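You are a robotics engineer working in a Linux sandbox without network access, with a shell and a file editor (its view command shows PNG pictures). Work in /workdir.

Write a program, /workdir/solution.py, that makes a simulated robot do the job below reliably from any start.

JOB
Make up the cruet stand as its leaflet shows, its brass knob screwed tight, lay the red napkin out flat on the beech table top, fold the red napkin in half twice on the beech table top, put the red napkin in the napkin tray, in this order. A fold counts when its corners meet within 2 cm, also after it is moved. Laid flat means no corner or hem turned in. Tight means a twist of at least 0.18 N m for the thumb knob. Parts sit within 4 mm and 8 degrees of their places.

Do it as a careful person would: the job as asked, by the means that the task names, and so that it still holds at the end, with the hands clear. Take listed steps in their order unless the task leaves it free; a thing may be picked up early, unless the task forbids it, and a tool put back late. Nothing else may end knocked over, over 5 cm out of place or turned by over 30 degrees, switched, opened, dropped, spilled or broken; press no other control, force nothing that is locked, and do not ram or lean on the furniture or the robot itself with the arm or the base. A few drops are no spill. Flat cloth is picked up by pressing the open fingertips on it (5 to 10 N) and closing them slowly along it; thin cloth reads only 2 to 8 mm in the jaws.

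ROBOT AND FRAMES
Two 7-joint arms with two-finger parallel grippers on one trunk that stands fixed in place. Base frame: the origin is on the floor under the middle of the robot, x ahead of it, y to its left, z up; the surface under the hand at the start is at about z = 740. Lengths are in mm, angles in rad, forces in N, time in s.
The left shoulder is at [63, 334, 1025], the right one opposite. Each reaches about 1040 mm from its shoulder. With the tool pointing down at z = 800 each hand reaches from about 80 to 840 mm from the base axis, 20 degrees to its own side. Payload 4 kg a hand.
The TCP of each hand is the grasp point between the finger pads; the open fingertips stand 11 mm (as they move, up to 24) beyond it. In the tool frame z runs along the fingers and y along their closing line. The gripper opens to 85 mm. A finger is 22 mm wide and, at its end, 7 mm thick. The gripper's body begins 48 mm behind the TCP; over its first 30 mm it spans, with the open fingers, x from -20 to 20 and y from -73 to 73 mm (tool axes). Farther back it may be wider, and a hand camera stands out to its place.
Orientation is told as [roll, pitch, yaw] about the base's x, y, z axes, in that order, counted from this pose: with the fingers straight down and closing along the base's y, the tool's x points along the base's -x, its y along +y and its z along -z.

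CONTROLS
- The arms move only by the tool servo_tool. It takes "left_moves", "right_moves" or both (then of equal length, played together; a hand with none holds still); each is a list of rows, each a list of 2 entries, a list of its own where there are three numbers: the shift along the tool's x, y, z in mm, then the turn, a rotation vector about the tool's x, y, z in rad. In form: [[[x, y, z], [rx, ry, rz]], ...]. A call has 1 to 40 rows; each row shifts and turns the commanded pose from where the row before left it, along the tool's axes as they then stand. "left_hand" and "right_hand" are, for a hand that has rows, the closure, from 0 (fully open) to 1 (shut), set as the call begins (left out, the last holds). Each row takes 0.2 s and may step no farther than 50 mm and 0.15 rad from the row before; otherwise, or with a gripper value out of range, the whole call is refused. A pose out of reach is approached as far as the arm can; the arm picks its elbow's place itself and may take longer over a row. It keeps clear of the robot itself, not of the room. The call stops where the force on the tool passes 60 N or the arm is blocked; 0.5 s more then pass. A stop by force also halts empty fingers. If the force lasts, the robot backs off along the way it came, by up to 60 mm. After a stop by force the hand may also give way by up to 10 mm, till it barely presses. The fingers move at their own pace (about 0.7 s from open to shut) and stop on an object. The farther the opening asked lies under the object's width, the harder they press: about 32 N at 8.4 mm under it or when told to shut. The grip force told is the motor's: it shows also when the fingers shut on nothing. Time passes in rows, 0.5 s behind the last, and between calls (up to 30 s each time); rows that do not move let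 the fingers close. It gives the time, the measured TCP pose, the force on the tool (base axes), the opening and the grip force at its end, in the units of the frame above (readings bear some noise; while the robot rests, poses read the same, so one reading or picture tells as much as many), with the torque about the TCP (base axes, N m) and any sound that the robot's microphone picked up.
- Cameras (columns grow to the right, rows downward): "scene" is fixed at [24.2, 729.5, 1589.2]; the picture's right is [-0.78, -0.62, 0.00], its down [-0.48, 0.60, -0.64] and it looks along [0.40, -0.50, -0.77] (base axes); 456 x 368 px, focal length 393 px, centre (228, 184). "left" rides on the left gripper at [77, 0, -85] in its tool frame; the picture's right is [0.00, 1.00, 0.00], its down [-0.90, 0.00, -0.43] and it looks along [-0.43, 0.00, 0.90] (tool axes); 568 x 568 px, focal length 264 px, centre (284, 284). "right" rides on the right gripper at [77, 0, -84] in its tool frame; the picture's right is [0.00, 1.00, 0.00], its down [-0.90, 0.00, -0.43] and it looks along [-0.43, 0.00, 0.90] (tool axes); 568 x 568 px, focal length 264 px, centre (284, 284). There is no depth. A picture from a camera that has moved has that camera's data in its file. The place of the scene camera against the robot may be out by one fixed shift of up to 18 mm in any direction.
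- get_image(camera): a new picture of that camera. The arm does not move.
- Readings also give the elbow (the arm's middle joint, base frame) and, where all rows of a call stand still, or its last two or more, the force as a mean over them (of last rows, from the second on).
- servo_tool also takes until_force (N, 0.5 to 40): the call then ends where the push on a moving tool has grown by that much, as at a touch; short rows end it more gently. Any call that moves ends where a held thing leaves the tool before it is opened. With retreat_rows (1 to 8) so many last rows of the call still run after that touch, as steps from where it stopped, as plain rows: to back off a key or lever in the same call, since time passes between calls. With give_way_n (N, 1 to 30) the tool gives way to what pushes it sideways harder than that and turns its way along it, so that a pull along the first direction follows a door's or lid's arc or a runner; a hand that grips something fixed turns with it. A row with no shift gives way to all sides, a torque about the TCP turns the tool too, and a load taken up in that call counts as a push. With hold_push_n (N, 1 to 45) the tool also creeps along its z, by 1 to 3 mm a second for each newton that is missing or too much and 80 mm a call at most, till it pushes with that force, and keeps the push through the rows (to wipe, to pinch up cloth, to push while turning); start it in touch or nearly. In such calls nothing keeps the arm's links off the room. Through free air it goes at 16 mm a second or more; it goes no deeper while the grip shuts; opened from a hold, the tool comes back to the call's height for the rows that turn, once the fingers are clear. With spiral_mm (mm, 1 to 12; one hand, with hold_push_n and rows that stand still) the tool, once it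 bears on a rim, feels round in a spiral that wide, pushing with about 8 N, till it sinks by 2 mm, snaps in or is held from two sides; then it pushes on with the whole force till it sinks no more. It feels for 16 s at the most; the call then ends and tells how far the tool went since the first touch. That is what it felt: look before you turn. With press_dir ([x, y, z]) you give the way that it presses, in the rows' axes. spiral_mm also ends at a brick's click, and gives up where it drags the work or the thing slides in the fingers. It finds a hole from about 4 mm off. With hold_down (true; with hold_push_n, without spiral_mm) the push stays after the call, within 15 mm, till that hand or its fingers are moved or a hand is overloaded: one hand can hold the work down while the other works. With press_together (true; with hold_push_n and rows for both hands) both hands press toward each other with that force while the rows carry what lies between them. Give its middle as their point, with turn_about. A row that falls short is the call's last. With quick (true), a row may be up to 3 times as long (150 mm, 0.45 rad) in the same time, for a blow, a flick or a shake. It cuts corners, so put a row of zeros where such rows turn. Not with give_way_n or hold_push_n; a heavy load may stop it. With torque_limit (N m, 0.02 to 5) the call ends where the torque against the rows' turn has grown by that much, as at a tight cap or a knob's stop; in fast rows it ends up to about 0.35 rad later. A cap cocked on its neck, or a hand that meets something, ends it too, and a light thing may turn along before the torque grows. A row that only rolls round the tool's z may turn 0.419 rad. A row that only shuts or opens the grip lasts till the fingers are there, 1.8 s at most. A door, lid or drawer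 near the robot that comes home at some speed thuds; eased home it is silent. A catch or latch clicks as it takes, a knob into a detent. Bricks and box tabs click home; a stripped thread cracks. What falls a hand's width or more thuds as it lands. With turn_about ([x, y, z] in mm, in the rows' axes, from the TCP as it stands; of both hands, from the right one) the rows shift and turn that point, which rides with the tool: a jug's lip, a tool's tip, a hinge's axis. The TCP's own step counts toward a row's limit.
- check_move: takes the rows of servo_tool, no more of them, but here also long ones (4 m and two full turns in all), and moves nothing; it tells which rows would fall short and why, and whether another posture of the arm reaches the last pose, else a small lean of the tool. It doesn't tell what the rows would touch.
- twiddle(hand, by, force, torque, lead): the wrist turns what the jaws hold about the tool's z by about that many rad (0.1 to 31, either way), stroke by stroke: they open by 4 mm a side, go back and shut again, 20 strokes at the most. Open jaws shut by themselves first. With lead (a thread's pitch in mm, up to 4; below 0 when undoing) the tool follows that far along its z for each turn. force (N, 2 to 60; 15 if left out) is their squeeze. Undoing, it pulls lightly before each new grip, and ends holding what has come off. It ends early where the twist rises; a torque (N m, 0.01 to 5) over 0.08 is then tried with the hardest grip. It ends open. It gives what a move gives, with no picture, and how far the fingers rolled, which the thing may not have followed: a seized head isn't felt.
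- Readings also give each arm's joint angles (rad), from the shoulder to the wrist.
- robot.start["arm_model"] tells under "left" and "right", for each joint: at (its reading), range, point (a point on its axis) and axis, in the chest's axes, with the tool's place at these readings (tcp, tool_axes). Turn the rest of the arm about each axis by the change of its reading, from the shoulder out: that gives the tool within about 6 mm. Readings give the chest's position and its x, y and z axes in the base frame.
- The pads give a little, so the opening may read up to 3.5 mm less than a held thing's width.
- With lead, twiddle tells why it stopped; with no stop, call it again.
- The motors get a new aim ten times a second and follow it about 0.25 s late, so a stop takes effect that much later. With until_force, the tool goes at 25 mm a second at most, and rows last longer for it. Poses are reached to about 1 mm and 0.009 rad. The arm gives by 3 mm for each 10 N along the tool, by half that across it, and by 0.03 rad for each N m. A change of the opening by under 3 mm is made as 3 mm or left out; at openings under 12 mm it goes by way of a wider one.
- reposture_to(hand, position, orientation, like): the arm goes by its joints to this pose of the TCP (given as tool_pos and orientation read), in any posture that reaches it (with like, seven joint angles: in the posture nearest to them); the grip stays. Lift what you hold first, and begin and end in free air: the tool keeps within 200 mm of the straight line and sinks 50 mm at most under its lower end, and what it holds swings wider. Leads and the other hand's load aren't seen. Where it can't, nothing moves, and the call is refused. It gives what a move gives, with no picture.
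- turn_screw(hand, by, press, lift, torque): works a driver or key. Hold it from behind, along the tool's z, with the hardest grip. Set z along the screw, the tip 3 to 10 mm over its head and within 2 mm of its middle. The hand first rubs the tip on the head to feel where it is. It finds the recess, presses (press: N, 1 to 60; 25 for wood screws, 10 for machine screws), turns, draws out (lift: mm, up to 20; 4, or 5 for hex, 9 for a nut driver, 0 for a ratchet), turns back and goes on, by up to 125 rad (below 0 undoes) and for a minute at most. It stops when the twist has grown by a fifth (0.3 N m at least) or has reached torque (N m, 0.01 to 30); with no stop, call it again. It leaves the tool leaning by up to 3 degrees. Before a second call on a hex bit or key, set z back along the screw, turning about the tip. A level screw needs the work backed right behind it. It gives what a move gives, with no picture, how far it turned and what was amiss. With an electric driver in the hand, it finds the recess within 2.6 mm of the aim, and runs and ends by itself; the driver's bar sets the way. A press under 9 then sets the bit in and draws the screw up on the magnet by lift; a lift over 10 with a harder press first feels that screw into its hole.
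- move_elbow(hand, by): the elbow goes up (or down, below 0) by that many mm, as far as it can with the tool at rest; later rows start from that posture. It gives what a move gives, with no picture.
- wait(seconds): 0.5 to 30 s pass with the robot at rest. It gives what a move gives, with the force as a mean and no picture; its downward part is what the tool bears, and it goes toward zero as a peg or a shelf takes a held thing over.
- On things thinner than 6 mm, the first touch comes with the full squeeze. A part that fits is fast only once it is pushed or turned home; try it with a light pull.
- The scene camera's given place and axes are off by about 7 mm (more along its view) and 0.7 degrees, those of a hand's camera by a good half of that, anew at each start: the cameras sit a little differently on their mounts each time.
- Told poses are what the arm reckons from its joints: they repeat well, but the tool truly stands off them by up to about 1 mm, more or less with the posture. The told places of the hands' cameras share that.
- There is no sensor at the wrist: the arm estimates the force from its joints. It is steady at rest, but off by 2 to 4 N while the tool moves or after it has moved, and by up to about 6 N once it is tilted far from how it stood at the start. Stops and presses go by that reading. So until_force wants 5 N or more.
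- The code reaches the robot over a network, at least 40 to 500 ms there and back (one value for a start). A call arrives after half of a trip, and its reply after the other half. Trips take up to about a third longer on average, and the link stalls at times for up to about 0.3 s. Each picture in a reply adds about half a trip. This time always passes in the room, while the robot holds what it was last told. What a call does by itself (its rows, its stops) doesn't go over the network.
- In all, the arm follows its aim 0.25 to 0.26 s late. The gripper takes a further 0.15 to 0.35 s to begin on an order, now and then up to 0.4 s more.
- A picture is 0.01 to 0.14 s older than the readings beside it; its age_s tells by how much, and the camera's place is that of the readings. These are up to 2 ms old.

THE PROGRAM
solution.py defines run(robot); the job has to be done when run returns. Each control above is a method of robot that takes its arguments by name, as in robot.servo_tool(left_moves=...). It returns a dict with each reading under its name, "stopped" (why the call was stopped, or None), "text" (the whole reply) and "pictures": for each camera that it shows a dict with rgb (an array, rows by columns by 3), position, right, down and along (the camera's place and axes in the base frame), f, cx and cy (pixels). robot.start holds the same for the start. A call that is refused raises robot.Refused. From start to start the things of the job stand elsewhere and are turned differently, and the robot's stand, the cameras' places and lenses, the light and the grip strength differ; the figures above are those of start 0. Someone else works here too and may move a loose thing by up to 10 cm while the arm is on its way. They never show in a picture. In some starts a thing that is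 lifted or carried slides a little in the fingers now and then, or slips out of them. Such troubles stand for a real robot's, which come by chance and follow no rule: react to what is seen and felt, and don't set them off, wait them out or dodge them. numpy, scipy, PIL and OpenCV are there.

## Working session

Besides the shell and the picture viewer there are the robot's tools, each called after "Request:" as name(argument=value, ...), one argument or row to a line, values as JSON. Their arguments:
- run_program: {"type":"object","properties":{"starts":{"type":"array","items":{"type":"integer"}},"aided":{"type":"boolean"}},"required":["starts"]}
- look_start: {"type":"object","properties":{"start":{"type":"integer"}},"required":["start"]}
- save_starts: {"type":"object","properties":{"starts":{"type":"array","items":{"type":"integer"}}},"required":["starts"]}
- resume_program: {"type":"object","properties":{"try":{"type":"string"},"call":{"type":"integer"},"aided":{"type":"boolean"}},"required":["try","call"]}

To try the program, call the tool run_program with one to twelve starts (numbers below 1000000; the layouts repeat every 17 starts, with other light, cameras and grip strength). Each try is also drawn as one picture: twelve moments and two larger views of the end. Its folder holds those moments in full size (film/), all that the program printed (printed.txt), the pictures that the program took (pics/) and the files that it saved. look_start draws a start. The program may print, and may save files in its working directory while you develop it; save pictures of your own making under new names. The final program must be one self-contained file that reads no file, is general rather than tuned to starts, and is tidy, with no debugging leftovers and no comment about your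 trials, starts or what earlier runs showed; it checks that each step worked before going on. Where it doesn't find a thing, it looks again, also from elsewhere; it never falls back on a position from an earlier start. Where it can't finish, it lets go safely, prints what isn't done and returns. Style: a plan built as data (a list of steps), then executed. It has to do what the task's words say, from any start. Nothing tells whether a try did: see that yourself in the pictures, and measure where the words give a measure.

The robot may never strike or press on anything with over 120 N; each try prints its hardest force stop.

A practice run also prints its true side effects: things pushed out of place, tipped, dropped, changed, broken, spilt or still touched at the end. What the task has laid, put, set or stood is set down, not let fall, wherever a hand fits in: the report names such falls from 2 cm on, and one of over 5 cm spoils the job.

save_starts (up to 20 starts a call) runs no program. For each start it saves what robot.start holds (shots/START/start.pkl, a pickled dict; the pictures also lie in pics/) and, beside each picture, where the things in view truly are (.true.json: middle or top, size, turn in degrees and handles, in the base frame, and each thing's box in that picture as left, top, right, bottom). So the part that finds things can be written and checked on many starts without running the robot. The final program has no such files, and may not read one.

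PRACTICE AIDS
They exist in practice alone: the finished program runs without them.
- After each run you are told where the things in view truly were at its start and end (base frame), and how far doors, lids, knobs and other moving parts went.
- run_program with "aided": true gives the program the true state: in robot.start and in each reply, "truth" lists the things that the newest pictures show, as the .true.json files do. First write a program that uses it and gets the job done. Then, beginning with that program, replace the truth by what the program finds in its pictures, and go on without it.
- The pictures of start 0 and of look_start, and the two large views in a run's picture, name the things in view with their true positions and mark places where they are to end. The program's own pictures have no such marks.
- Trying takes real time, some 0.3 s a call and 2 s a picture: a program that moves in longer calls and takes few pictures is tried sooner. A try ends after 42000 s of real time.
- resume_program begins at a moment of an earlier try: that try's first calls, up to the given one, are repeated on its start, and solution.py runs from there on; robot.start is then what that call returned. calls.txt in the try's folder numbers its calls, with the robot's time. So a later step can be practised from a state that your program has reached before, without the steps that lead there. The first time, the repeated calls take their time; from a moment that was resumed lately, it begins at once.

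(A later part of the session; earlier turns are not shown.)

```bash
cd /workdir && cat src/g_hands.py; cat exp/loop.py exp/e1.py exp/o0.py exp/dv2.py
```

```text
# ---------------------------------------------------------------- handling cloth

SIDES = {"left": 1, "right": -1}
AHEAD, LEFTWARD = np.eye(3)[:2]


def tips_at(point, axes, opening=0.0):
    """The pose that puts the fingertips at a point."""
    return np.asarray(point, float) - axes[:, 2] * tip_reach(opening), axes


def stance(anchors, outward, axes, inner, outer, height=0.0, tilt=0.0):
    """Poses and opening that put the pads so far outward of {hand: anchor}, the outer finger raised by a tilt."""
    opening, lean = outer - inner, turn(across(outward) * -tilt)
    offset = outward * (inner + opening / 2 * np.cos(tilt)) + UP * (height + (opening / 2 + 7) * abs(np.sin(tilt)))
    return {h: tips_at(point + offset, lean @ axes[h], opening) for h, point in anchors.items()}, opening


def crosswise(points, way):
    """The direction from the right hand's point to the left one's, and the one square to it that is nearest to `way`."""
    line = unit(at(points["left"] - points["right"], 0))
    return line, across(line) * np.sign(across(line) @ way)


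def facing(line, turns):
    """Tool axes for both hands on a line from the right one to the left, each with its own yaw and lean along it."""
    return {hand: down(bearing(line) + yaw, lean, bearing(line)) for hand, (yaw, lean) in zip(HANDS, turns)}


def clamping(outward):
    """Tool axes for taking an edge by its faces: leaned far over it, with the camera on the table's side."""
    return down(bearing(outward) + np.pi / 2 * np.sign(outward[1]), 0.85, bearing(-outward))


JUT, TAB = 26.0, 24.0  # how far a corner is slid over the table's edge, and how deep it is taken between the pads
ALONG = (np.pi / 2, 0), (np.pi / 2, 0)
WRISTS_APART = (np.pi, -0.09), (0, 0.14)


class ClothHands:
    """The ways in which the fingers take, carry and let go of cloth."""

    def __init__(self, place):
        self.place, self.body = place, place.body
        self.holding = ()

    def tips(self, hand):
        position, axes = self.body.pose(hand)
        return position + axes[:, 2] * tip_reach(self.body.width(hand))

    def reaching(self, hand, point, axes, opening=0.0):
        """The pose with the fingertips at a point, leaned as far as it takes to reach there."""
        axes = self.body.leaning(hand, tips_at(point, axes, opening)[0], axes, 0.985)
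        return tips_at(point, axes, opening)

    def level_axes(self, hand, point, closing):
        """Tool axes that close along a level direction, leaned about it as far as it takes to reach a point."""
        arm = self.body.arms[hand]
        outward = across(closing) * np.sign(across(closing) @ (point - arm.shoulder))
        leaned = [down(bearing(outward), lean) for lean in np.arange(0, 0.8, 0.04)]
        return next((axes for axes in leaned if arm.stretch(*tips_at(point + 50 * UP, axes)) < 0.98), leaned[-1])

    def empty(self, hands):
        return [hand for hand in hands if self.body.width(hand) < 0.2]

    def check_hold(self):
        for hand in self.empty(self.holding):
            raise Failed(f"the napkin is not in the {hand} hand")

    def lead(self, points, axes, step=20.0, **options):
        """Move the shut fingertips of one hand or both straight to {hand: point}, keeping hold of the cloth."""
        poses = {h: self.reaching(h, p, axes[h]) for h, p in points.items()}
        for _ in range(2):
            touched = self.body.move(poses, step, **options)
            self.check_hold()
            if touched or not self.body.now["stopped"]:
                break
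        return touched

    def cramped(self, hand, point, axes):
        """Whether the wrist would be nearer to the shoulder than the elbow allows."""
        return self.body.arms[hand].stretch(*tips_at(point, axes)) < 0.37

    def lead_close(self, points, axes):
        """Lead the hands close by the robot, their wrists tipped forward as far as the elbows need."""
        for lean in np.arange(0, 0.5, 0.04):
            tipped = {hand: turn(LEFTWARD * lean) @ axes[hand] for hand in points}
            if not any(self.cramped(hand, point - 8 * AHEAD, tipped[hand]) for hand, point in points.items()):
                break
        self.lead(points, tipped)

    def carry(self, middle, line, span, height, step=20.0, turns=ALONG, lean=np.zeros(3), **options):
        """Bring both hands onto a line, so high above the table."""
        points = {hand: at(middle + sign * span / 2 * line, TABLE + height) for hand, sign in SIDES.items()}
        return self.lead(points, {h: turn(lean) @ axes for h, axes in facing(line, turns).items()}, step, **options)

    def tauten(self, middle, height, widest):
        """Draw the hands apart till the cloth between them is straight, and tell their distance."""
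        span = 0.0
        for _ in range(3):
            touched = self.carry(middle, LEFTWARD, widest, height, 10, until_force=5)
            before, span = span, apart(*map(self.tips, HANDS))
            if not touched or span - before < 15:
                break
        DEV(self, f"taut{span:.0f}", 2)
        return span - 8

    def hover(self, poses, opening):
        """Bring the hands, from their own sides, over some poses, and tell what they see from there."""
        middle = np.mean([p for p, _ in poses.values()], 0)
        for hand, (position, axes) in sorted(poses.items(), reverse=True):
            self.place.travel(hand, at(position + 50 * unit(position - middle), CLEAR), axes, opening=opening)
        self.assume({h: self.reaching(h, at(p, TABLE + 70), r) for h, (p, r) in poses.items()}, opening)
        return {hand: self.place.look(hand) for hand in poses}

    def descend(self, poses, opening):
        self.assume(poses, opening, 30)
        for hand, pose in poses.items():
            self.body.settle(hand, *pose, 1.0)

    def assume(self, poses, opening, step=45.0):
        self.body.move(poses, step, opening=dict.fromkeys(poses, opening))

    def bear(self, stances, force):
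        """Press down on the cloth in the first stance, and keep pressing while the fingers go through the others."""
        body = self.body
        for (last, _), (poses, opening) in zip([stances[0], *stances], stances):
            rows = 7 if poses is last else 3
            body.play({h: [(at(p, body.aim[h][0][2] + min(p[2] - last[h][0][2], 0)), r)] * rows for h, (p, r) in poses.items()},
                      dict.fromkeys(poses, opening), hold_push_n=force)
            body.aim.update({hand: body.pose(hand) for hand in poses})
            DEV(self, f"w{opening:.0f}", 3)

    def squeeze(self, hands, **options):
        """Fingers that met thin cloth may rest on it lightly: ease them and shut again till they press."""
        body = self.body
        for _ in range(3):
            light = {h: body.width(h) + 2.5 for h in hands if body.now[h + "_grip_force"] < 16 and not self.empty([h])}
            for openings in (light, dict.fromkeys(light, 0)) if light else ():
                body.play({hand: [body.aim[hand]] for hand in light}, openings, **options)

    def pinch(self, cloth, points, closing, axes, opening=48):
        """Gather the cloth at {hand: point} between the fingertips; a hand that misses tries again farther in."""
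        poses, _ = stance({h: p + 8 * UP for h, p in points.items()}, closing, axes, -opening / 2, opening / 2)
        views = self.hover(poses, opening)
        poses = {h: (p + cloth.shift_in(views[h], p), r) for h, (p, r) in poses.items()}
        self.descend(poses, opening)
        self.holding = tuple(points)
        for force in (6.5, 8, 10):
            self.bear([(poses, opening), (poses, 0)], force)
            self.squeeze(poses)
            thick = [hand for hand in poses if self.body.width(hand) > 3.2]
            if thick:
                self.rise(thick, 16)
            poses = {h: (p + 7 * unit(at(cloth.middle - p, 0)), r) for h, (p, r) in poses.items() if self.body.width(h) < 0.6}
            if not poses:
                return
            log(">>   missed", *poses)
            self.rise(poses, 14)
            self.assume({h: (p + 6 * UP, r) for h, (p, r) in poses.items()}, opening)
            self.assume(poses, opening)
        raise Failed("the fingers do not get hold of the napkin")

    def set_down(self, middle, way, span, beyond=(0, 0, 0, 0, 0)):
        """Land two pinched corners, coming from so far beyond and moving inward, so that their tips trail out."""
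        line = across(way) * np.sign(across(way)[1])
        for along, height, wider in zip(beyond, (27, 18, 9, 4, 4), (4, -14, -30, -26, 0)):
            self.carry(middle + along * way, line, span + wider, height, 8)
        DEV(self, "laid", 2)
        self.unpinch(line)

    def unpinch(self, line):
        """Press both pinches on the table and open them outward, which draws their ridges flat."""
        poses, self.holding = dict(self.body.aim), ()
        self.bear([({h: (p + SIDES[h] * opening / 2 * line, r) for h, (p, r) in poses.items()}, opening)
                   for opening in (0, 18, 36, 52)], 6)
        DEV(self, "unpinched", 2)
        self.rise(poses)

    def stroke(self, pins, outward, axes):
        """Pin the cloth at {hand: point} with one finger, brush it outward with the other, and pat it down."""
        stances = [stance(pins, outward, axes, 0, w, tilt=lift / (w + 7))
                   for w, lift in ((20, 4), (40, 4), (60, 4), (76, 4), (62, 4), (62, -1))]
        self.assume(*stance(pins, outward, axes, 0, 20, 35), 12)
        self.assume(*stances[0])
        self.bear(stances, 6)
        DEV(self, "ironed", 2)
        self.rise(pins, 45)

    def slide(self, hand, point, by):
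        """Press the shut fingertips on the folded cloth and slide it, all layers together."""
        poses = {hand: tips_at(at(point, TABLE + 7), down(np.pi))}
        self.place.travel(hand, *poses[hand], opening=0)
        self.descend(poses, 0)
        self.bear([(poses, 0)], 5)
        self.body.shift(hand, at(by, 0), step=10, hold_push_n=5)
        self.rise(poses)

    def rise(self, hands, by=70):
        self.body.move({h: self.reaching(h, self.tips(h) + by * UP, self.body.aim[h][1], self.body.width(h)) for h in hands})

    def clamp(self, hand, corner, outward):
        """Take a corner that juts over the table's edge by its faces: one finger lifts it from below, the other comes down on it."""
        body = self.body
        view = self.hover({hand: (corner + 15 * AHEAD, down(np.pi))}, FULL_OPENING)[hand]
        brink, cloth = self.place.table.brink(view, corner + 60 * outward), Cloth([view], corner, 110)
        hem = cloth.edge(at([brink + 15, (corner - 28 * outward)[1]], LYING), -AHEAD)
        log(">>   brink", brink, hem)
        if not 12 < brink - hem[0] < 45:
            raise Failed("the corner does not jut over the table's edge")
        edge = cloth.edge(at([brink - 8, hem[1]], LYING), outward) - 10 * AHEAD
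        ways = [turn(UP * yaw * outward[1]) @ outward for yaw in np.arange(0.2, -0.5, -0.05)]
        way = next((way for way in ways if not self.cramped(hand, edge - TAB * way, clamping(way))), ways[-1])
        axes, edge = clamping(way), edge + TAB * min(way[0], 0) * AHEAD
        closing = axes[:, 1] * np.sign(axes[2, 1])
        for inward, height, opening in ((-30, 35, 72), (-30, -42, 72), (22, -42, 72), (22, -18, 38), (23, -4, 16), (TAB, 5, 0)):
            position, _ = tips_at(edge - inward * way + height * UP + opening / 2 * closing, axes, opening)
            shy = max(5 + way[0] * (90 - inward), 0) * (opening > 20)
            self.assume({hand: (position - shy * AHEAD, axes)}, opening, 20 if height > 5 else 10)
            DEV(self, f"c{opening}", 2)
        self.holding = hand,
        self.squeeze([hand])
        self.check_hold()
        return way

    def clasp(self, cloth, hand, edge, outward, axes):
        """Take the folded cloth beside its spine: one finger pins it while the other pushes its edge up to that one."""
        view = self.hover(*stance({hand: edge}, outward, {hand: axes}, -31, 8))[hand]
        pins = {hand: at(edge + cloth.shift_in(view, edge) - 31 * outward, TABLE + 10)}
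        stances = [stance(pins, outward, {hand: axes}, 0, w, tilt=-2 / (w + 7)) for w in (39, 31, 23, 16)]
        self.descend(*stances[0])
        self.bear(stances, 7)
        position, axes = self.body.aim[hand]
        self.bear([({hand: (position - 5 * outward, axes)}, 0)], 4)
        self.holding += hand,
        self.squeeze([hand])
        self.check_hold()
        DEV(self, "clasped")

    def release(self, hand, ahead, sweep=0):
        """Open the fingers without pushing on the cloth behind or under them, sweep its end ahead, and rise."""
        self.holding, axes = tuple(other for other in self.holding if other != hand), self.body.aim[hand][1]
        point = self.tips(hand) + 14 * ahead + 18 * abs(axes[2, 1]) * UP
        for by in sorted({0, sweep}):
            self.assume({hand: tips_at(point + by * (ahead - 0.4 * UP), axes, 36)}, 36, 7)
        DEV(self, "released" + hand, 2)
        self.rise([hand], 70)

    def part(self):
        """Raise both hands off the cloth and draw each to its own side."""
        body = self.body
        here = {hand: body.aim[hand][0] for hand in HANDS}
        if apart(*here.values()) < 330:
            away = unit(at(here["left"] - here["right"], 0))
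            inward = AHEAD * max(self.place.table.front + 170 - max(point[0] for point in here.values()), 0)
            for rise, spread in ((CLEAR + 20, 20 * away), (CLEAR + 60, 40 * away + [0, 110, 0])):
                goals = {h: at(here[h] + s * spread + inward, max(here[h][2], rise)) for h, s in SIDES.items()}
                body.move({h: (p, body.leaning(h, p, body.aim[h][1], 0.985)) for h, p in goals.items()})
VERB[0]=2
DEVCAMS.update(clasped='r',landed='l'); _D=DEV
def DEV(o,tag,*a):
    if tag not in('c72','c38','c16','goal','pulled','drag','releasedright','releasedleft','over0.06','over0.18','over0.33','over0.7','open'): _D(o,tag,*a)
T0=_time.time(); CAP=48*60
_lg=Body.call
def _capped(self,control,**a):
    if _time.time()-T0>CAP: log('!! TIME CAP'); raise SystemExit
    return _lg(self,control,**a)
Body.call=_capped
TRIES=3
def pairs(C):
    return min(max(np.linalg.norm(C[a]-C[b]),np.linalg.norm(C[c]-C[d])) for a,b,c,d in ((0,1,3,2),(0,3,1,2)))
def attempt(nk,name,f):
    def g():
        try: f()
        except (Failed,SystemExit): raise
        except Exception:
            import traceback; log('!! EXC',traceback.format_exc()); raise Failed('exception')
    ok=carry_out(Step(name,g,nk.let_go)); log(f'>> == {name}: {ok} call {_n[0]} real {(_time.time()-T0)/60:.0f} min'); return ok
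def closeups(nk,tag,top=True):
    TAG[0]=tag
    for h in HANDS: nk.place.look(h)
    TAG[0]=''
def packet_views(nk,tag,h):
    cl=nk.cloth; a,l=cl.directions(); c=cl.corner(-l,-a); TAG[0]=tag; R=down(np.pi); b=nk.body
    try:
        nk.place.travel(h,at(c+[-40,0,0],CLEAR),R,opening=85); b.go(h,at(c+[-40,0,0],825),R); nk.place.look(h)
        nk.hands.rise([h],90)
    except Failed as e: log('!! views',e)
    TAG[0]=''
def rounds(nk):
    b=nk.body
    while True:
        if not attempt(nk,'flat',nk.lay_flat):
            if corners(b)[:,2].max()<500: return
            continue
        if not attempt(nk,'fold1',nk.fold_once): continue
        for _ in range(2):
            attempt(nk,'check1',lambda:nk.check_shape(SIDE,HALF)); g=pairs(corners(b)); log('>> RESULT1',round(g))
            ok=g<=24 and attempt(nk,'fold2',nk.fold_twice)
            if ok or g>24: break
        if not ok: continue
        attempt(nk,'check2',lambda:nk.check_shape(HALF,HALF)); g=spread(corners(b)); log('>> RESULT2',g)
        if g>50: continue
        nk.place.park('left')
        if not attempt(nk,'stow',nk.stow): continue
        attempt(nk,'check3',lambda:(nk.check_tray(),packet_views(nk,'tray_top','right'))); log('>> RESULT3',spread(corners(b)))
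        nk.place.withdraw('right')
def run(robot):
    place=Workplace(robot); cruet=Cruet(place); nk=Napkin(place,cruet); plan=make_plan(cruet,nk)
    execute(plan[:[s.name for s in plan].index('lay the napkin out flat')]); log(f'>> == cruet done {len(cruet.fitted)} real {(_time.time()-T0)/60:.0f} min')
    if nk.spot is not None: rounds(nk)
def run(robot):
    nk,b=resumed(robot,f'169_start{ST}'); log('>> began',_time.strftime('%H:%M:%S'),nk.place.table.front); hs=nk.hands
    VERB[0]=2; DEVCAMS.clear(); DEVCAMS.update({'over0.87':'lr'},clasped='r',landed='l',releasedright='r',releasedleft='l',open='l',drag='r',c38='l',c0='l')
    cl=nk.look()
    ov=nk.overhang; nk.overhang=lambda *a:ov(*a) or 12
    if cl.area>0.7*SIDE**2: nk.fold_once(); nk.check_shape(SIDE,HALF)
    nk.fold_twice(); shot(nk,nk.look(),'packet',(),130,nk.cloth.middle); DEVCAMS.update(c38='r',c0='r'); nk.stow(); nk.check_tray()
# common part of fold-2 experiments on run 143's strips
VERB[0]=2
ST=int(_os.getcwd().split('start')[-1]) if 'start' in _os.getcwd() else 0
def begin(robot):
    log('>> began',_time.strftime('%H:%M:%S'),_os.getcwd())
    return resumed(robot,f'143_start{ST}')
def both(b,name):
    ims=[pic(b,h)['rgb'][190:400,130:440] for h in HANDS]; save(np.ascontiguousarray(np.hstack(ims)),name)
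    log(f'>>   {name:8s} #{_n[0]}',*brief(corners(b)))
def zoom(b,name,hands=('left',)):
    ims=[cv2.resize(pic(b,h)['rgb'][250:400,209:359],(300,300),interpolation=cv2.INTER_CUBIC) for h in hands]
    save(np.clip(np.hstack(ims).astype(np.float32)**0.8*3.6,0,255).astype(np.uint8),name)
    log(f'>>   {name:8s} #{_n[0]}',*brief(corners(b)),[b.width(h) for h in HANDS])
# dev hooks for the integrated program
VERB=[1]
KN2={}
def nap(b):
    t=thing(b,'red napkin')
    if t: KN2['n']=t
    return KN2.get('n')
def corners(b): return np.array(nap(b)['own_corners'])
_s=[0]
def save(im,name):
    _s[0]+=1; cv2.imwrite(f's{_s[0]:02d}_{name}.png',im[:,:,::-1])
def snap(b,name,cam='scene',c=(520,60)):
    p=pic(b,cam); im=p['rgb']
    if cam=='scene':
        v=at(c,830)-p['position']; u=int(p['cx']+p['f']*(v@p['right'])/(v@p['along'])); w=int(p['cy']+p['f']*(v@p['down'])/(v@p['along']))
        im=cv2.resize(cv2.copyMakeBorder(im,130,130,130,130,0)[w:w+260,u:u+260],(520,520),interpolation=cv2.INTER_CUBIC)
    save(im,name)
_vinit=View.__init__
def _v2(self,picture,*a): _vinit(self,picture,*a); self.rgb=np.ascontiguousarray(picture['rgb'])
View.__init__=_v2
def spread(C): return int(max(np.linalg.norm(p-q) for p in C for q in C))
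def brief(C):
    I=lambda v:np.round(v).astype(int).tolist()
    if spread(C)<75:
        o=np.argsort(C[:,2]); H=C*[1,1,0]
        return 'order',''.join(map(str,o)),I(C[o[0]]),I(C[o[1:]]-C[o[0]]),'SPREAD',spread(C),spread(H)
    for a,b,c,d in ((0,1,3,2),(0,3,1,2)):
        if max(np.linalg.norm(C[a]-C[b]),np.linalg.norm(C[c]-C[d]))<75:
            out=[]
            for i,j in sorted(((a,b),(c,d)),key=lambda p:-C[p[0]][1]):
                if C[i][2]>C[j][2]: i,j=j,i
                out+=[f'{i}{j}',I(C[i]),I(C[j]-C[i])]
            return out
    return (I(C),)
def shot(nk,cl,name,marks=(),half=260,c=None):
    b=nk.body; c=nk.spot+[30,0,0] if c is None else c; g=(np.arange(400)-199.5)*half/200
    P=mesh(c[0]-g,c[1]-g,cl.level); im=np.zeros((400,400,3),np.uint8)
    for v in cl.views[::-1]:
        px=v.project(P).astype(np.float32); m=v.sees(P)>0.5
        im[m]=cv2.remap(v.rgb,px[...,0],px[...,1],cv2.INTER_CUBIC)[m]
    uv=lambda k:(int(200+(c[1]-k[1])*200/half),int(200+(c[0]-k[0])*200/half))
    C=corners(b); pk=cl.peaks()
    for i,k in enumerate(C): cv2.circle(im,uv(k),2,(0,255,255),-1); cv2.putText(im,str(i),(uv(k)[0]+4,uv(k)[1]-4),0,.45,(0,255,255),1)
    for k in marks: cv2.drawMarker(im,uv(k),(0,255,0),cv2.MARKER_CROSS,12,2)
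    for p in pk: cv2.putText(im,f'{p.likeness*10:.0f}',uv(p.point-18*p.inward),0,.5,(255,255,255),2)
    cv2.putText(im,f"{_os.path.basename(_os.getcwd())[-8:]} #{_n[0]} {nap(b)['lies_open']} a{cl.area/SIDE**2:.2f}",(4,392),0,.55,(0,255,0),2)
    save(im,name); log(f'>> {name} call',_n[0],'t',b.now['time_s'],'open',nap(b)['lies_open'],'area',round(cl.area/SIDE**2,3),*brief(C))
def keep(nk):
    w,c=nk.place,nk.cruet
    _pickle.dump(dict(eyes={h:(e.mount,e.beech) for h,e in w.eyes.items()},table=dict(w.table.__dict__),stand=(c.stand.middle,c.stand.angle,c.stand.tints),board=c.board,
       boxes=[(x.middle,x.angle) for x in (nk.tray,nk.basket)],spot=nk.spot),open('state.pkl','wb'))
DEVCAMS={}
def DEV(o,tag,level=1,cloth=None,points=None):
    if cloth is not None:
        keep(o); return shot(o,cloth,tag,list((points or {}).values()),*((130,cloth.middle) if cloth.area<0.33*SIDE**2 and tag!='look' else ()))
    if not hasattr(o,'body'): return log('>>  ',tag)
    b=o.body
    if level>VERB[0] and tag not in DEVCAMS: return log('>>  ',tag) if level<3 else None
    for h in DEVCAMS.get(tag,''): snap(b,tag+h,{'l':'left','r':'right','s':'scene'}[h])
    if not DEVCAMS.get(tag): pic(b,'scene')
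    C=corners(b); hs=getattr(o,'hands',o)
    log(f'>>   {tag:8s} #{_n[0]}',*brief(C),'tips',[(hs.tips(h).round().astype(int).tolist(),b.width(h)) for h in HANDS])
def resumed(robot,run):
    import glob
    w=Workplace(robot); st=_pickle.load(open(glob.glob(f'/workdir/runs/{run}*/state.pkl')[0],'rb'))
    for h,(m,be) in st['eyes'].items(): w.eyes[h].mount,w.eyes[h].beech=m,be
    w.table=Table.__new__(Table); w.table.__dict__.update(st['table'])
    c=Cruet(w); c.stand=Stand(*st['stand']); c.board=st['board']; c.fitted=list(SHAPES)
    nk=Napkin(w,c); w.body.heeds_losses=False
    if 'boxes' in st: nk.tray,nk.basket=[Box(k,*a) for k,a in zip((TRAY,BASKET),st['boxes'])]; nk.spot=st['spot']
    return nk,w.body
def oblique(nk,name,p,frm,h='right',dist=150,lean=0.8):
    """view of point p from the side `frm` (bearing)"""
    b=nk.body; R=down(frm,-lean); cam=at(p+dist*heading(frm),TABLE+135); pos=cam-R@np.array([77,0,-85.])
    nk.place.travel(h,pos,down(frm),opening=85); b.go(h,at(pos,pos[2]+30),R); v=nk.place.look(h); u=v.project(at(p,748)).astype(int)
    im=cv2.copyMakeBorder(v.rgb,100,100,100,100,0)[u[1]+20:u[1]+180,u[0]+20:u[0]+180]; save(cv2.resize(im,(400,400),interpolation=cv2.INTER_CUBIC),name)
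    b.go(h,at(pos,900),down(frm))
```

```bash
cd /workdir && cat src/a_core.py src/d_place.py src/f_cloth.py src/f_boxes.py
```

```text
"""Cruet stand and napkin: assemble the stand, then spread, fold and stow the napkin."""
import collections
import functools
import itertools

import cv2
import numpy as np
from scipy import ndimage, optimize, spatial
from scipy.spatial.transform import Rotation

HANDS = ("left", "right")
UP = np.array([0.0, 0.0, 1.0])
TOOL_DOWN = np.diag([-1.0, 1.0, -1.0])
STILL = [[0.0, 0.0, 0.0], [0.0, 0.0, 0.0]]
FULL_OPENING = 85.0


class Failed(Exception):
    """A step did not work out; the plan may try it again."""


class OutOfReach(Failed):
    """An arm fell short of a pose."""


# ---------------------------------------------------------------- geometry

def unit(v):
    v = np.asarray(v, float)
    return v / max(np.linalg.norm(v), 1e-9)


def turn(rotvec):
    return Rotation.from_rotvec(rotvec).as_matrix()


def rotvec_of(matrix):
    return Rotation.from_matrix(matrix).as_rotvec()


def wrap(angle):
    return (angle + np.pi) % (2 * np.pi) - np.pi


def heading(angle):
    return np.array([np.cos(angle), np.sin(angle), 0.0])


def bearing(v):
    return float(np.arctan2(v[1], v[0]))


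def at(xy, z):
    return np.array([xy[0], xy[1], z], float)


def apart(a, b):
    return float(np.hypot(a[0] - b[0], a[1] - b[1]))


def down(yaw=0.0, lean=0.0, toward=None):
    """Tool axes: fingers down, camera trailing behind heading `yaw`, tips leaning `toward` a heading."""
    toward = yaw if toward is None else toward
    return turn(np.cross(heading(toward), UP) * lean) @ turn(UP * yaw) @ TOOL_DOWN


def tip_reach(opening):
    """How far the fingertips stand beyond the TCP at this opening."""
    return float(np.interp(opening, [0, 20, 36, 50, 65, 85], [24.0, 23.8, 22.5, 20.5, 17.5, 11.0]))


# ---------------------------------------------------------------- arm model

class Arm:
    """Kinematics of one arm, to foresee what it reaches and how its wrist winds up."""

    def __init__(self, model, chest):
        self.zero = np.array(model["at"])
        self.limit = np.array(model["range"])
        self.points = np.array(model["point"]) + chest
        self.axes = np.array([unit(a) for a in model["axis"]])
        self.tcp = np.array(model["tcp"]) + chest
        self.tool = Rotation.from_matrix(np.array(model["tool_axes"]).T).as_matrix()
        self.shoulder = self.points[1]

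    def forward(self, q):
        spins = turn(self.axes * (q - self.zero)[:, None])
        rot, shift, points, axes = np.eye(3), np.zeros(3), [], []
        for spin, point, axis in zip(spins, self.points, self.axes):
            points.append(rot @ point + shift)
            axes.append(rot @ axis)
            shift = shift + rot @ (point - spin @ point)
            rot = rot @ spin
        return rot @ self.tcp + shift, rot @ self.tool, np.array(points), np.array(axes)

    def follow(self, q, poses):
        """Joint angles after tracking these poses with an endless last joint, and the worst miss in mm."""
        q, worst = np.array(q, float), 0.0
        low, high = self.limit[:6, 0] + 0.05, self.limit[:6, 1] - 0.05
        low[3] = 0.25
        for position, axes in poses:
            for _ in range(8):
                p, r, points, joints = self.forward(q)
                error = np.r_[(position - p) / 300, rotvec_of(axes @ r.T)]
                if np.linalg.norm(error) < 0.004:
                    break
                jac = np.vstack([np.cross(joints, p - points).T / 300, joints.T])
                ease = np.r_[np.clip(np.minimum(q[:6] - low, high - q[:6]) / 0.3, 0.15, 1), 1]
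                step = ease * (jac.T @ np.linalg.solve(jac * ease @ jac.T + 2e-3 * np.eye(6), error))
                q += step / max(1.0, np.abs(step).max() / 0.4)
                q[:6] = np.clip(q[:6], low, high)
            worst = max(worst, 300 * np.linalg.norm(error))
        return q, worst

    def stretch(self, position, axes):
        """Share of the arm's length that it takes to put the wrist behind this pose."""
        hand = np.linalg.norm(self.tcp - self.points[5])
        length = np.linalg.norm(self.points[3] - self.points[1]) + np.linalg.norm(self.points[5] - self.points[3])
        return np.linalg.norm(position - hand * axes[:, 2] - self.shoulder) / length


# ---------------------------------------------------------------- motion

def glide(start, end, count, spin=0):
    """Poses on the straight way from one pose to another, with `spin` more full turns of the wrist."""
    swing = rotvec_of(start[1].T @ end[1])
    return [(start[0] + (end[0] - start[0]) * t, start[1] @ turn(swing * t) @ turn(UP * 2 * np.pi * spin * t))
            for t in np.arange(1, count + 1) / count]


def rows_along(start, path):
    """The servo rows that lead from a pose through these others."""
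    return [[(r.T @ (position - p)).tolist(), rotvec_of(r.T @ axes).tolist()]
            for (p, r), (position, axes) in zip([start, *path], path)]


def rows_needed(start, end, step, spin=0, swing=0.14):
    twist = rotvec_of(start[1].T @ end[1])
    angle = np.hypot(np.linalg.norm(twist[:2]), twist[2] + 2 * np.pi * spin)
    if spin:
        angle += np.linalg.norm(twist[:2])
    return int(max(1, np.ceil(np.linalg.norm(end[0] - start[0]) / step), np.ceil(angle / swing)))


class Body:
    """The robot's two hands: readings, the poses last commanded, and moves in the base frame."""

    def __init__(self, robot):
        self.robot = robot
        self.now = dict(robot.start)
        chest = np.array(self.now["chest position"], float)
        self.arms = {h: Arm(robot.start["arm_model"][h], chest) for h in HANDS}
        self.aim = {h: self.pose(h) for h in HANDS}
        self.first_joints = {h: self.joints(h) for h in HANDS}
        self.heeds_losses = True

    def pose(self, hand):
        axes = Rotation.from_euler("xyz", self.now[hand + "_orientation"]).as_matrix() @ TOOL_DOWN
        return np.array(self.now[hand + "_tool_pos"], float), axes

    def width(self, hand):
        return self.now[hand + "_grip_width"]

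    def force(self, hand):
        return np.array(self.now[hand + "_wrist_force"], float)

    def joints(self, hand):
        return np.array(self.now[hand + "_joint angles"], float)

    def call(self, control, **arguments):
        try:
            reply = getattr(self.robot, control)(**arguments)
        except self.robot.Refused as refusal:
            raise Failed(f"{control} was refused: {refusal}") from refusal
        self.now.update(reply)
        return reply

    def play(self, paths, opening=None, **options):
        """Lead the hands through these poses, one a row. Tells whether an awaited touch ended the move."""
        for hand, width in (opening or {}).items():
            options[hand + "_hand"] = float(np.clip(1 - width / FULL_OPENING, 0, 1))
        total = len(next(iter(paths.values())))
        for first in range(0, total, 40):
            moves = {}
            for hand, path in paths.items():
                moves[hand + "_moves"] = rows_along(self.aim[hand], path[first:first + 40])
                self.aim[hand] = path[first:first + 40][-1]
            reply = self.call("servo_tool", **moves, **options)
            stopped = reply["stopped"]
            for hand in paths:
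                (p, r), (aim_p, aim_r) = self.pose(hand), self.aim[hand]
                miss = max(np.linalg.norm(p - aim_p), 100 * np.linalg.norm(rotvec_of(r.T @ aim_r)))
                if stopped or miss > 2.5:
                    self.aim[hand] = (p, r)
                if miss > 10 and not stopped and any(hand in key and "out of reach" in key for key in reply):
                    raise OutOfReach(f"the {hand} hand cannot reach {np.round(aim_p)}")
            if stopped and ("spiral_mm" in options or "until_force" in options and "changed by" in stopped):
                return True
            if stopped and (self.heeds_losses or "left the tool" not in stopped):
                raise Failed(stopped)
        return False

    def reaches(self, hand, poses):
        """Ask the robot whether the hand gets through these poses from where it is."""
        reply = self.robot.check_move(**{hand + "_moves": rows_along(self.aim[hand], poses)})
        return "fall short" not in reply["text"]

    def untangle(self, hand, position, axes):
        """Bring an arm with a joint at its end into a pose by its joints, in a posture like its first."""
        self.call("reposture_to", hand=hand, position=position.tolist(), like=[*self.first_joints[hand][:6].tolist(), 0],
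                  orientation=Rotation.from_matrix(axes @ TOOL_DOWN).as_euler("xyz").tolist())
        self.aim[hand] = self.pose(hand)

    def foresee(self, hand, poses):
        """Joint angles and worst miss if the hand went through these poses by the short way."""
        way, last = [], self.aim[hand]
        for pose in poses:
            way += glide(last, pose, rows_needed(last, pose, 80, swing=0.35))
            last = pose
        return self.arms[hand].follow(self.joints(hand), way)

    def move(self, goals, step=45.0, swing=0.14, unwind=False, then=(), **options):
        """Move hands straight to {hand: (position, axes)}; with `unwind` the wrist may go the long way round."""
        goals = {h: (np.array(p, float), self.aim[h][1] if r is None else r) for h, (p, r) in goals.items()}
        spins = dict.fromkeys(goals, 0)
        if unwind:
            for hand, goal in goals.items():
                joints = np.array([self.foresee(hand, [goal, *then][:n + 1])[0] for n in range(len(then) + 1)])
                winding = joints[:, 6] + 0.85 * joints[:, 4]
                middle = (winding.max() + winding.min()) / 2
                if np.abs(joints[:, 6]).max() > 2.6 and abs(middle) > np.pi + 0.2:
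                    arm = self.arms[hand]
                    spins[hand] = -int(np.sign(middle) * np.sign(arm.axes[6] @ arm.tool[:, 2]))
        count = max(rows_needed(self.aim[h], g, step, spins[h], swing) for h, g in goals.items())
        return self.play({h: glide(self.aim[h], g, count, spins[h]) for h, g in goals.items()}, **options)

    def go(self, hand, position, axes=None, opening=None, **options):
        opening = None if opening is None else {hand: opening}
        return self.move({hand: (position, axes)}, opening=opening, **options)

    def shift(self, hand, by, **options):
        return self.go(hand, self.aim[hand][0] + np.array(by, float), **options)

    def jaws(self, hand, opening, rows=1, **options):
        return self.play({hand: [self.aim[hand]] * rows}, {hand: opening}, **options)

    def leaning(self, hand, position, axes, most=0.97):
        """These axes, with the fingers leaned away from the shoulder as far as it takes to reach a position."""
        arm = self.arms[hand]
        hinge = np.cross(heading(bearing(position - arm.shoulder)), UP)
        leaned = [turn(hinge * lean) @ axes for lean in np.arange(0, 0.9, 0.04)]
        return next((r for r in leaned if arm.stretch(position, r) < most), leaned[-1])

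    def settle(self, hand, position, axes, within=0.6):
        """Trim the commanded pose till the measured one is where it should be."""
        for _ in range(4):
            p, r = self.pose(hand)
            if np.linalg.norm(position - p) < within and np.linalg.norm(rotvec_of(r.T @ axes)) < 0.008:
                break
            aim_p, aim_r = self.aim[hand]
            self.go(hand, aim_p + 0.8 * (position - p), turn(0.8 * rotvec_of(axes @ r.T)) @ aim_r)


# ---------------------------------------------------------------- the workplace

CLEAR = ROD_TOP + 24
PARKED = {"left": np.array([400.0, 420.0, 1080.0]), "right": np.array([400.0, -420.0, 1080.0])}
EASY = {"left": down(0.6), "right": down(-0.6)}


class Workplace:
    """The robot at the table: looking, and crossing the table above all that stands on it."""

    def __init__(self, robot):
        self.body = Body(robot)
        self.eyes = {hand: Eye() for hand in HANDS}
        self.table = None

    def look(self, hand):
        picture = self.body.call("get_image", camera=hand)["pictures"][hand]
        return View(picture, self.eyes[hand], self.body.pose(hand), self.body.width(hand))

    def travel(self, hand, position, axes, level=CLEAR + 14, opening=None, then=()):
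        """Cross to above a position; an empty hand that gets stuck on the way is untangled at its home."""
        try:
            self.cross(hand, position, axes, level, opening, then)
        except OutOfReach:
            if opening is None:
                raise
            here = self.body.aim[hand][0]
            self.body.untangle(hand, at((here + PARKED[hand]) / 2, 1100), down(bearing(axes[:, 1]) - np.pi / 2))
            self.cross(hand, position, axes, level, opening, then)

    def cross(self, hand, position, axes, level, opening, then):
        """Rise to a level and cross to above a position; the hand turns only well back from the leaflet."""
        body = self.body
        here, start_axes = body.aim[hand]
        start, end = at(here, max(here[2], level)), at(position, max(position[2], level))

        def kept_back(point):
            limit = self.table.leaflet_foot - 40 + 0.37 * (point[2] - 900) if self.table else np.inf
            return np.r_[min(point[0], limit), point[1:]] if point[2] < 1040 else point

        for point, wanted, crossing in ((start, start_axes, False), (kept_back(start), start_axes, False),
                                        (kept_back(end), axes, True), (end, axes, False)):
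            if crossing or np.linalg.norm(point - body.aim[hand][0]) > 1:
                body.go(hand, point, body.leaning(hand, point, wanted, 0.985), unwind=crossing,
                        opening=opening if crossing else None, then=[(position, axes), *then])

    def view_from(self, hand, position, axes):
        self.travel(hand, position, axes, opening=FULL_OPENING)
        return self.look(hand)

    def lower(self, hand, position, axes, force=10):
        """Go down to a pose, feeling for things in the way."""
        for _ in range(3):
            before = self.body.pose(hand)[0]
            if not self.body.go(hand, position, axes, step=20, until_force=force):
                return
            if np.linalg.norm(self.body.pose(hand)[0] - before) < 6:
                break
        raise Failed(f"something is in the way of the {hand} hand")

    def withdraw(self, hand):
        """Raise an empty hand clear of the table, whatever posture it was left in."""
        position, axes = self.body.aim[hand]
        self.travel(hand, position, axes, CLEAR + 60, opening=self.body.width(hand))
        self.travel(hand, position, EASY[hand], CLEAR + 60, opening=FULL_OPENING)

    def park(self, hand):
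        self.travel(hand, PARKED[hand], EASY[hand], opening=FULL_OPENING)


# ---------------------------------------------------------------- seeing the napkin

SIDE, CELL, LYING = 318.0, 19.7, TABLE + 1
Peak = collections.namedtuple("Peak", "point inward likeness")


def across(way):
    """The level direction to the left of another."""
    return np.cross(UP, unit(at(way, 0)))


def disc(radius):
    return cv2.getStructuringElement(cv2.MORPH_ELLIPSE, (2 * radius + 1,) * 2)


class Cloth:
    """The napkin as some views show it: mapped from straight above, a millimetre to a cell."""

    def __init__(self, views, middle, half=330, level=LYING, least=2500):
        self.views, self.level = views, level
        self.origin = at(middle, level) - [half, half, 0]
        self.plane = self.origin + mesh(np.arange(2 * half), np.arange(2 * half), 0)
        red = (mean_tint(views, "red", self.plane) > 0).astype(np.uint8)
        labels, count = ndimage.label(cv2.morphologyEx(red, cv2.MORPH_CLOSE, disc(9)))
        sizes = np.bincount(labels.ravel(), minlength=2)[1:]
        if sizes.max() < least:
            raise Failed("the napkin was not found")
        self.mask = ndimage.binary_fill_holes(labels == sizes.argmax() + 1)
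        self.area, self.middle = float(self.mask.sum()), self.plane[self.mask].mean(0)
        border = max(cv2.findContours(self.mask.astype(np.uint8), cv2.RETR_EXTERNAL, cv2.CHAIN_APPROX_NONE)[0], key=len)
        self.outline = self.plane[border[:, 0, 1], border[:, 0, 0]]

    def covers(self, points):
        return pick(self.mask.astype(np.float32), (points - self.origin)[..., 1::-1]) > 0.5

    def is_whole(self):
        """Whether the views reach beyond the outline all round."""
        beyond = self.outline + 12 * np.array([unit(way) for way in self.outline - self.middle])
        return np.mean(sum(view.sees(beyond) for view in self.views) < 0.5) < 0.02

    def shift_in(self, view, near):
        """How far off a later, closer view has the cloth around a point."""
        points = at(near, self.level) + mesh(*[np.arange(-70, 71, 2)] * 2, 0).reshape(-1, 3)
        points = points[np.all([view.sees(points + 7 * way) > 0.9 for way in ring(4)], 0)]
        seen = Cloth([view], near, 110, self.level, 600).covers(points)
        shifts = mesh(*[np.arange(-9, 10)] * 2, 0).reshape(-1, 3)
        misses = [np.mean(seen != self.covers(points - shift)) + 0.0012 * np.linalg.norm(shift) for shift in shifts]
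        if min(misses) > 0.5 * seen.mean():
            raise Failed("the napkin is no longer where it was")
        return shifts[np.argmin(misses)]

    def directions(self):
        """The two directions of its edges that are nearest to ahead and to the left."""
        angle = np.radians(cv2.minAreaRect(self.outline[:, :2].astype(np.float32))[2])
        return heading(wrap(4 * angle) / 4), heading(wrap(4 * angle) / 4 + np.pi / 2)

    def flaws(self, least):
        """The outward directions of those corners of the spread napkin that are rumpled or turned in."""
        sound, first = [peak.point for peak in self.peaks() if peak.likeness > least], bearing(sum(self.directions()))
        ways = [heading(first + quarter * np.pi / 2) for quarter in range(4)]
        return [way for way in ways if all(apart(point, self.tip(way)) > 25 for point in sound)]

    def paleness(self, points):
        """From 0 on the red ground to 1 on a stripe."""
        seen = sum(view.sees(points) for view in self.views)
        redness = sum(pick(view.colours()[..., 1], view.project(points)) * view.sees(points) for view in self.views)
        return np.clip((0.65 - redness / np.maximum(seen, 1e-3)) / 0.5, 0, 1) * (seen > 0.9) * self.covers(points)

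    def on_stripe(self, point, way, reach=24):
        """The nearest point on a stripe that runs about along `way` near a point."""
        offsets = np.arange(-reach, reach + 0.1, 0.5)
        patch = at(point, self.level) + offsets[:, None, None] * across(way) + np.arange(-9, 10)[:, None] * unit(at(way, 0))
        profile = ndimage.gaussian_filter1d(np.median(self.paleness(patch), 1), 5)
        if np.ptp(profile) < 0.2:
            raise Failed("the napkin's middle stripe cannot be made out")
        return at(point, self.level) + offsets[profile.argmax()] * across(way)

    def edge(self, point, way):
        """Where the cloth ends, going from a point on it along `way`."""
        line = at(point, self.level) + np.outer(np.arange(0, 400, 0.5), unit(at(way, 0)))
        return line[np.argmin(self.covers(line))]

    def tip(self, way):
        """The point of the outline that lies farthest along a direction."""
        return self.outline[np.argmax(self.outline @ way)]

    def corner(self, first, second):
        """Where the two edges meet that face these directions; a curled tip does not count."""
        tip, normals, levels = self.tip(first + second), [], []
        for facing, other in ((first, second), (second, first)):
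            lines = tip - np.arange(14, 62, 2)[:, None, None] * other - np.arange(-25, 25, 0.5)[:, None] * facing
            covered = self.covers(lines)
            rim = lines[np.arange(len(lines)), covered.argmax(1)]
            rim = rim[covered.any(1) & ~covered[:, 0] & (sum(view.sees(rim + 4 * facing) for view in self.views) > 0.9)]
            if len(rim) < 10:
                return tip
            slope, level = np.polyfit(rim @ other, rim @ facing, 1)
            normals.append((facing - slope * other)[:2])
            levels.append(level)
        return at(np.linalg.solve(normals, levels), self.level)

    def peaks(self):
        """The jutting points of the outline, each with its likeness to a flat, pointed corner of the napkin."""
        line = ndimage.gaussian_filter1d(self.outline, 2, axis=0, mode="wrap")
        before, after = np.roll(line, 30, 0) - line, np.roll(line, -30, 0) - line
        sharpness = (before * after).sum(1) / np.linalg.norm(before, axis=1) / np.linalg.norm(after, axis=1)
        sharpness[~self.covers(line + (before + after) / 3)] = -1
        peaks = []
        for index in np.flatnonzero((sharpness == ndimage.maximum_filter1d(sharpness, 50, mode="wrap")) & (sharpness > -0.8)):
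            ways = [unit(line[(index + 56 * sign) % len(line)] - line[(index + 12 * sign) % len(line)]) for sign in (1, -1)]
            steps = np.arange(6, 74, 2.0)
            patch = line[index] + steps[:, None, None] * ways[0] + steps[:, None] * ways[1]
            pale, likeness = self.paleness(patch), 0.0
            for first, second in itertools.product(np.arange(30, 46, 2), repeat=2):
                stripes = np.add.outer(np.abs(steps - first) < 3, np.abs(steps - second) < 3)
                likeness = max(likeness, np.corrcoef(stripes.ravel(), pale.ravel() + 1e-6 * stripes.ravel())[0, 1])
            likeness *= self.covers(patch).mean() ** 2 * np.clip(2.5 - 3 * abs(ways[0] @ ways[1]), 0, 1)
            inward, around = unit(before[index] + after[index]), mesh(*[np.arange(-32, 33)] * 2, 0)
            depths = around[self.covers(line[index] + around)] @ unit(ways[0] + ways[1])
            likeness *= np.interp(np.sum(depths < depths.min() + 10), [190, 240], [1, 0.7])
            peaks.append(Peak(line[index], inward, likeness))
        return peaks

    def top_corner(self, first, second):
        """The top layer's corner that faces two directions, reckoned from the nearest crossing of its stripes."""
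        steps = np.arange(0, 115)
        patch = self.corner(first, second) - steps[:, None, None] * first - steps[:, None] * second
        pale = self.paleness(patch)
        arms = np.min([np.roll(ndimage.gaussian_filter(pale, np.roll([5, 2], axis)), shift, axis)
                       for axis in (0, 1) for shift in (-11, 11)], 0) - 0.0015 * np.add.outer(steps, steps)
        if arms[20:95, 20:95].max() < 0.1:
            raise Failed("the top layer's corner does not lie flat")
        point = patch[20:95, 20:95].reshape(-1, 3)[arms[20:95, 20:95].argmax()]
        for way in (first, second):
            point = (self.on_stripe(point + 13 * way, way, 9) + self.on_stripe(point - 13 * way, way, 9)) / 2
        return point + 2 * CELL * sum(unit(self.on_stripe(point + 22 * way, way, 12) - self.on_stripe(point - 14 * way, way, 12))
                                      for way in (first, second))


# ---------------------------------------------------------------- the napkin tray and the linen basket

class Box:
    """An open box on the table: the middle of its floor, its heading, and its half sizes along and across that."""

    def __init__(self, kind, middle, angle):
        self.kind, self.middle, self.angle = kind, at(middle, kind.floor), angle
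        self.axes = turn(UP * angle)

    def local(self, points):
        return ((points - self.middle) @ self.axes)[..., :2]

    def point(self, local, z):
        return at(self.middle + self.axes[:, :2] @ local, z)

    def outside_by(self, points):
        return (np.abs(self.local(points)) - self.kind.half).max(-1)

    def cloud(self):
        """Points along the rim."""
        corners = np.array([self.point(self.kind.half * s, self.kind.rim) for s in ((1, 1), (-1, 1), (-1, -1), (1, -1))])
        return np.vstack([np.linspace(corners[index - 1], corners[index], 50) for index in range(4)])

    def edges(self, view, like):
        """The silhouette in a view: the foot of each wall that faces the camera, the rim of the others."""
        points, tangents = [], []
        for index, sign in itertools.product((0, 1), (1, -1)):
            facing = sign * like.local(view.camera()[0])[index] > self.kind.half[index]
            reach = self.kind.half[1 - index] - 25
            middle = at(self.middle + sign * self.kind.half[index] * self.axes[:, index], TABLE if facing else self.kind.rim)
            points.append(middle + np.outer(np.linspace(-reach, reach, 14), self.axes[:, 1 - index]))
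            tangents.append(np.tile(self.axes[:, 1 - index], (14, 1)))
        return view.contour(np.vstack(points), np.vstack(tangents), coloured=True)


BoxKind = collections.namedtuple("BoxKind", "name half rim floor tints")
TRAY = BoxKind("napkin tray", np.array([118.0, 118.0]), 768.0, 745.0, ("tray",))
BASKET = BoxKind("linen basket", np.array([85.0, 120.0]), 776.0, 755.0, ("white", "grey", "red"))


def find_box(views, kind, table):
    """Search the right half of the table for a box of this kind."""
    xs, ys = table.front + np.arange(-40, 740, 4.0), table.left + np.arange(-1040, -380, 4.0)
    plane = mesh(xs, ys, kind.rim)
    filled = np.maximum(np.max([mean_tint(views, tint, plane) for tint in kind.tints], 0), 0)
    filled *= (plane[..., 1] > table.left - TABLE_LENGTH) & (plane[..., 0] > table.front)
    beech = np.maximum(mean_tint(views, "beech", plane) - filled, 0)
    patch, tries = mesh(*[np.arange(-192, 193, 4.0)] * 2, 0), []
    for angle in np.radians(np.arange(-90, 90, 3) if np.ptp(kind.half) else np.arange(-45, 45, 3)):
        beyond = Box(kind, [0, 0], angle).outside_by(patch)
        face, border = beyond < 0, (beyond > 6) & (beyond < 26)
        inside = cv2.filter2D((filled - beech).astype(np.float32), -1, face / face.sum(), borderType=cv2.BORDER_CONSTANT)
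        around = cv2.filter2D((beech - filled).astype(np.float32), -1, border / border.sum(), borderType=cv2.BORDER_CONSTANT)
        score = np.sqrt(np.maximum(inside, 0) * np.maximum(around, 0))
        i, j = np.unravel_index(score.argmax(), score.shape)
        tries.append((score[i, j], xs[i], ys[j], angle))
    score, *pose = max(tries)
    if score < 0.15:
        raise Failed(f"the {kind.name} was not found")
    rough = Box(kind, pose, pose[2])
    pose, fitting = fit_edges(lambda x: [Box(kind, x, x[2]).edges(view, rough) for view in views], pose,
                              np.array([20, 20, 0.3]), (7, 4, 2))
    return Box(kind, pose, pose[2])
```

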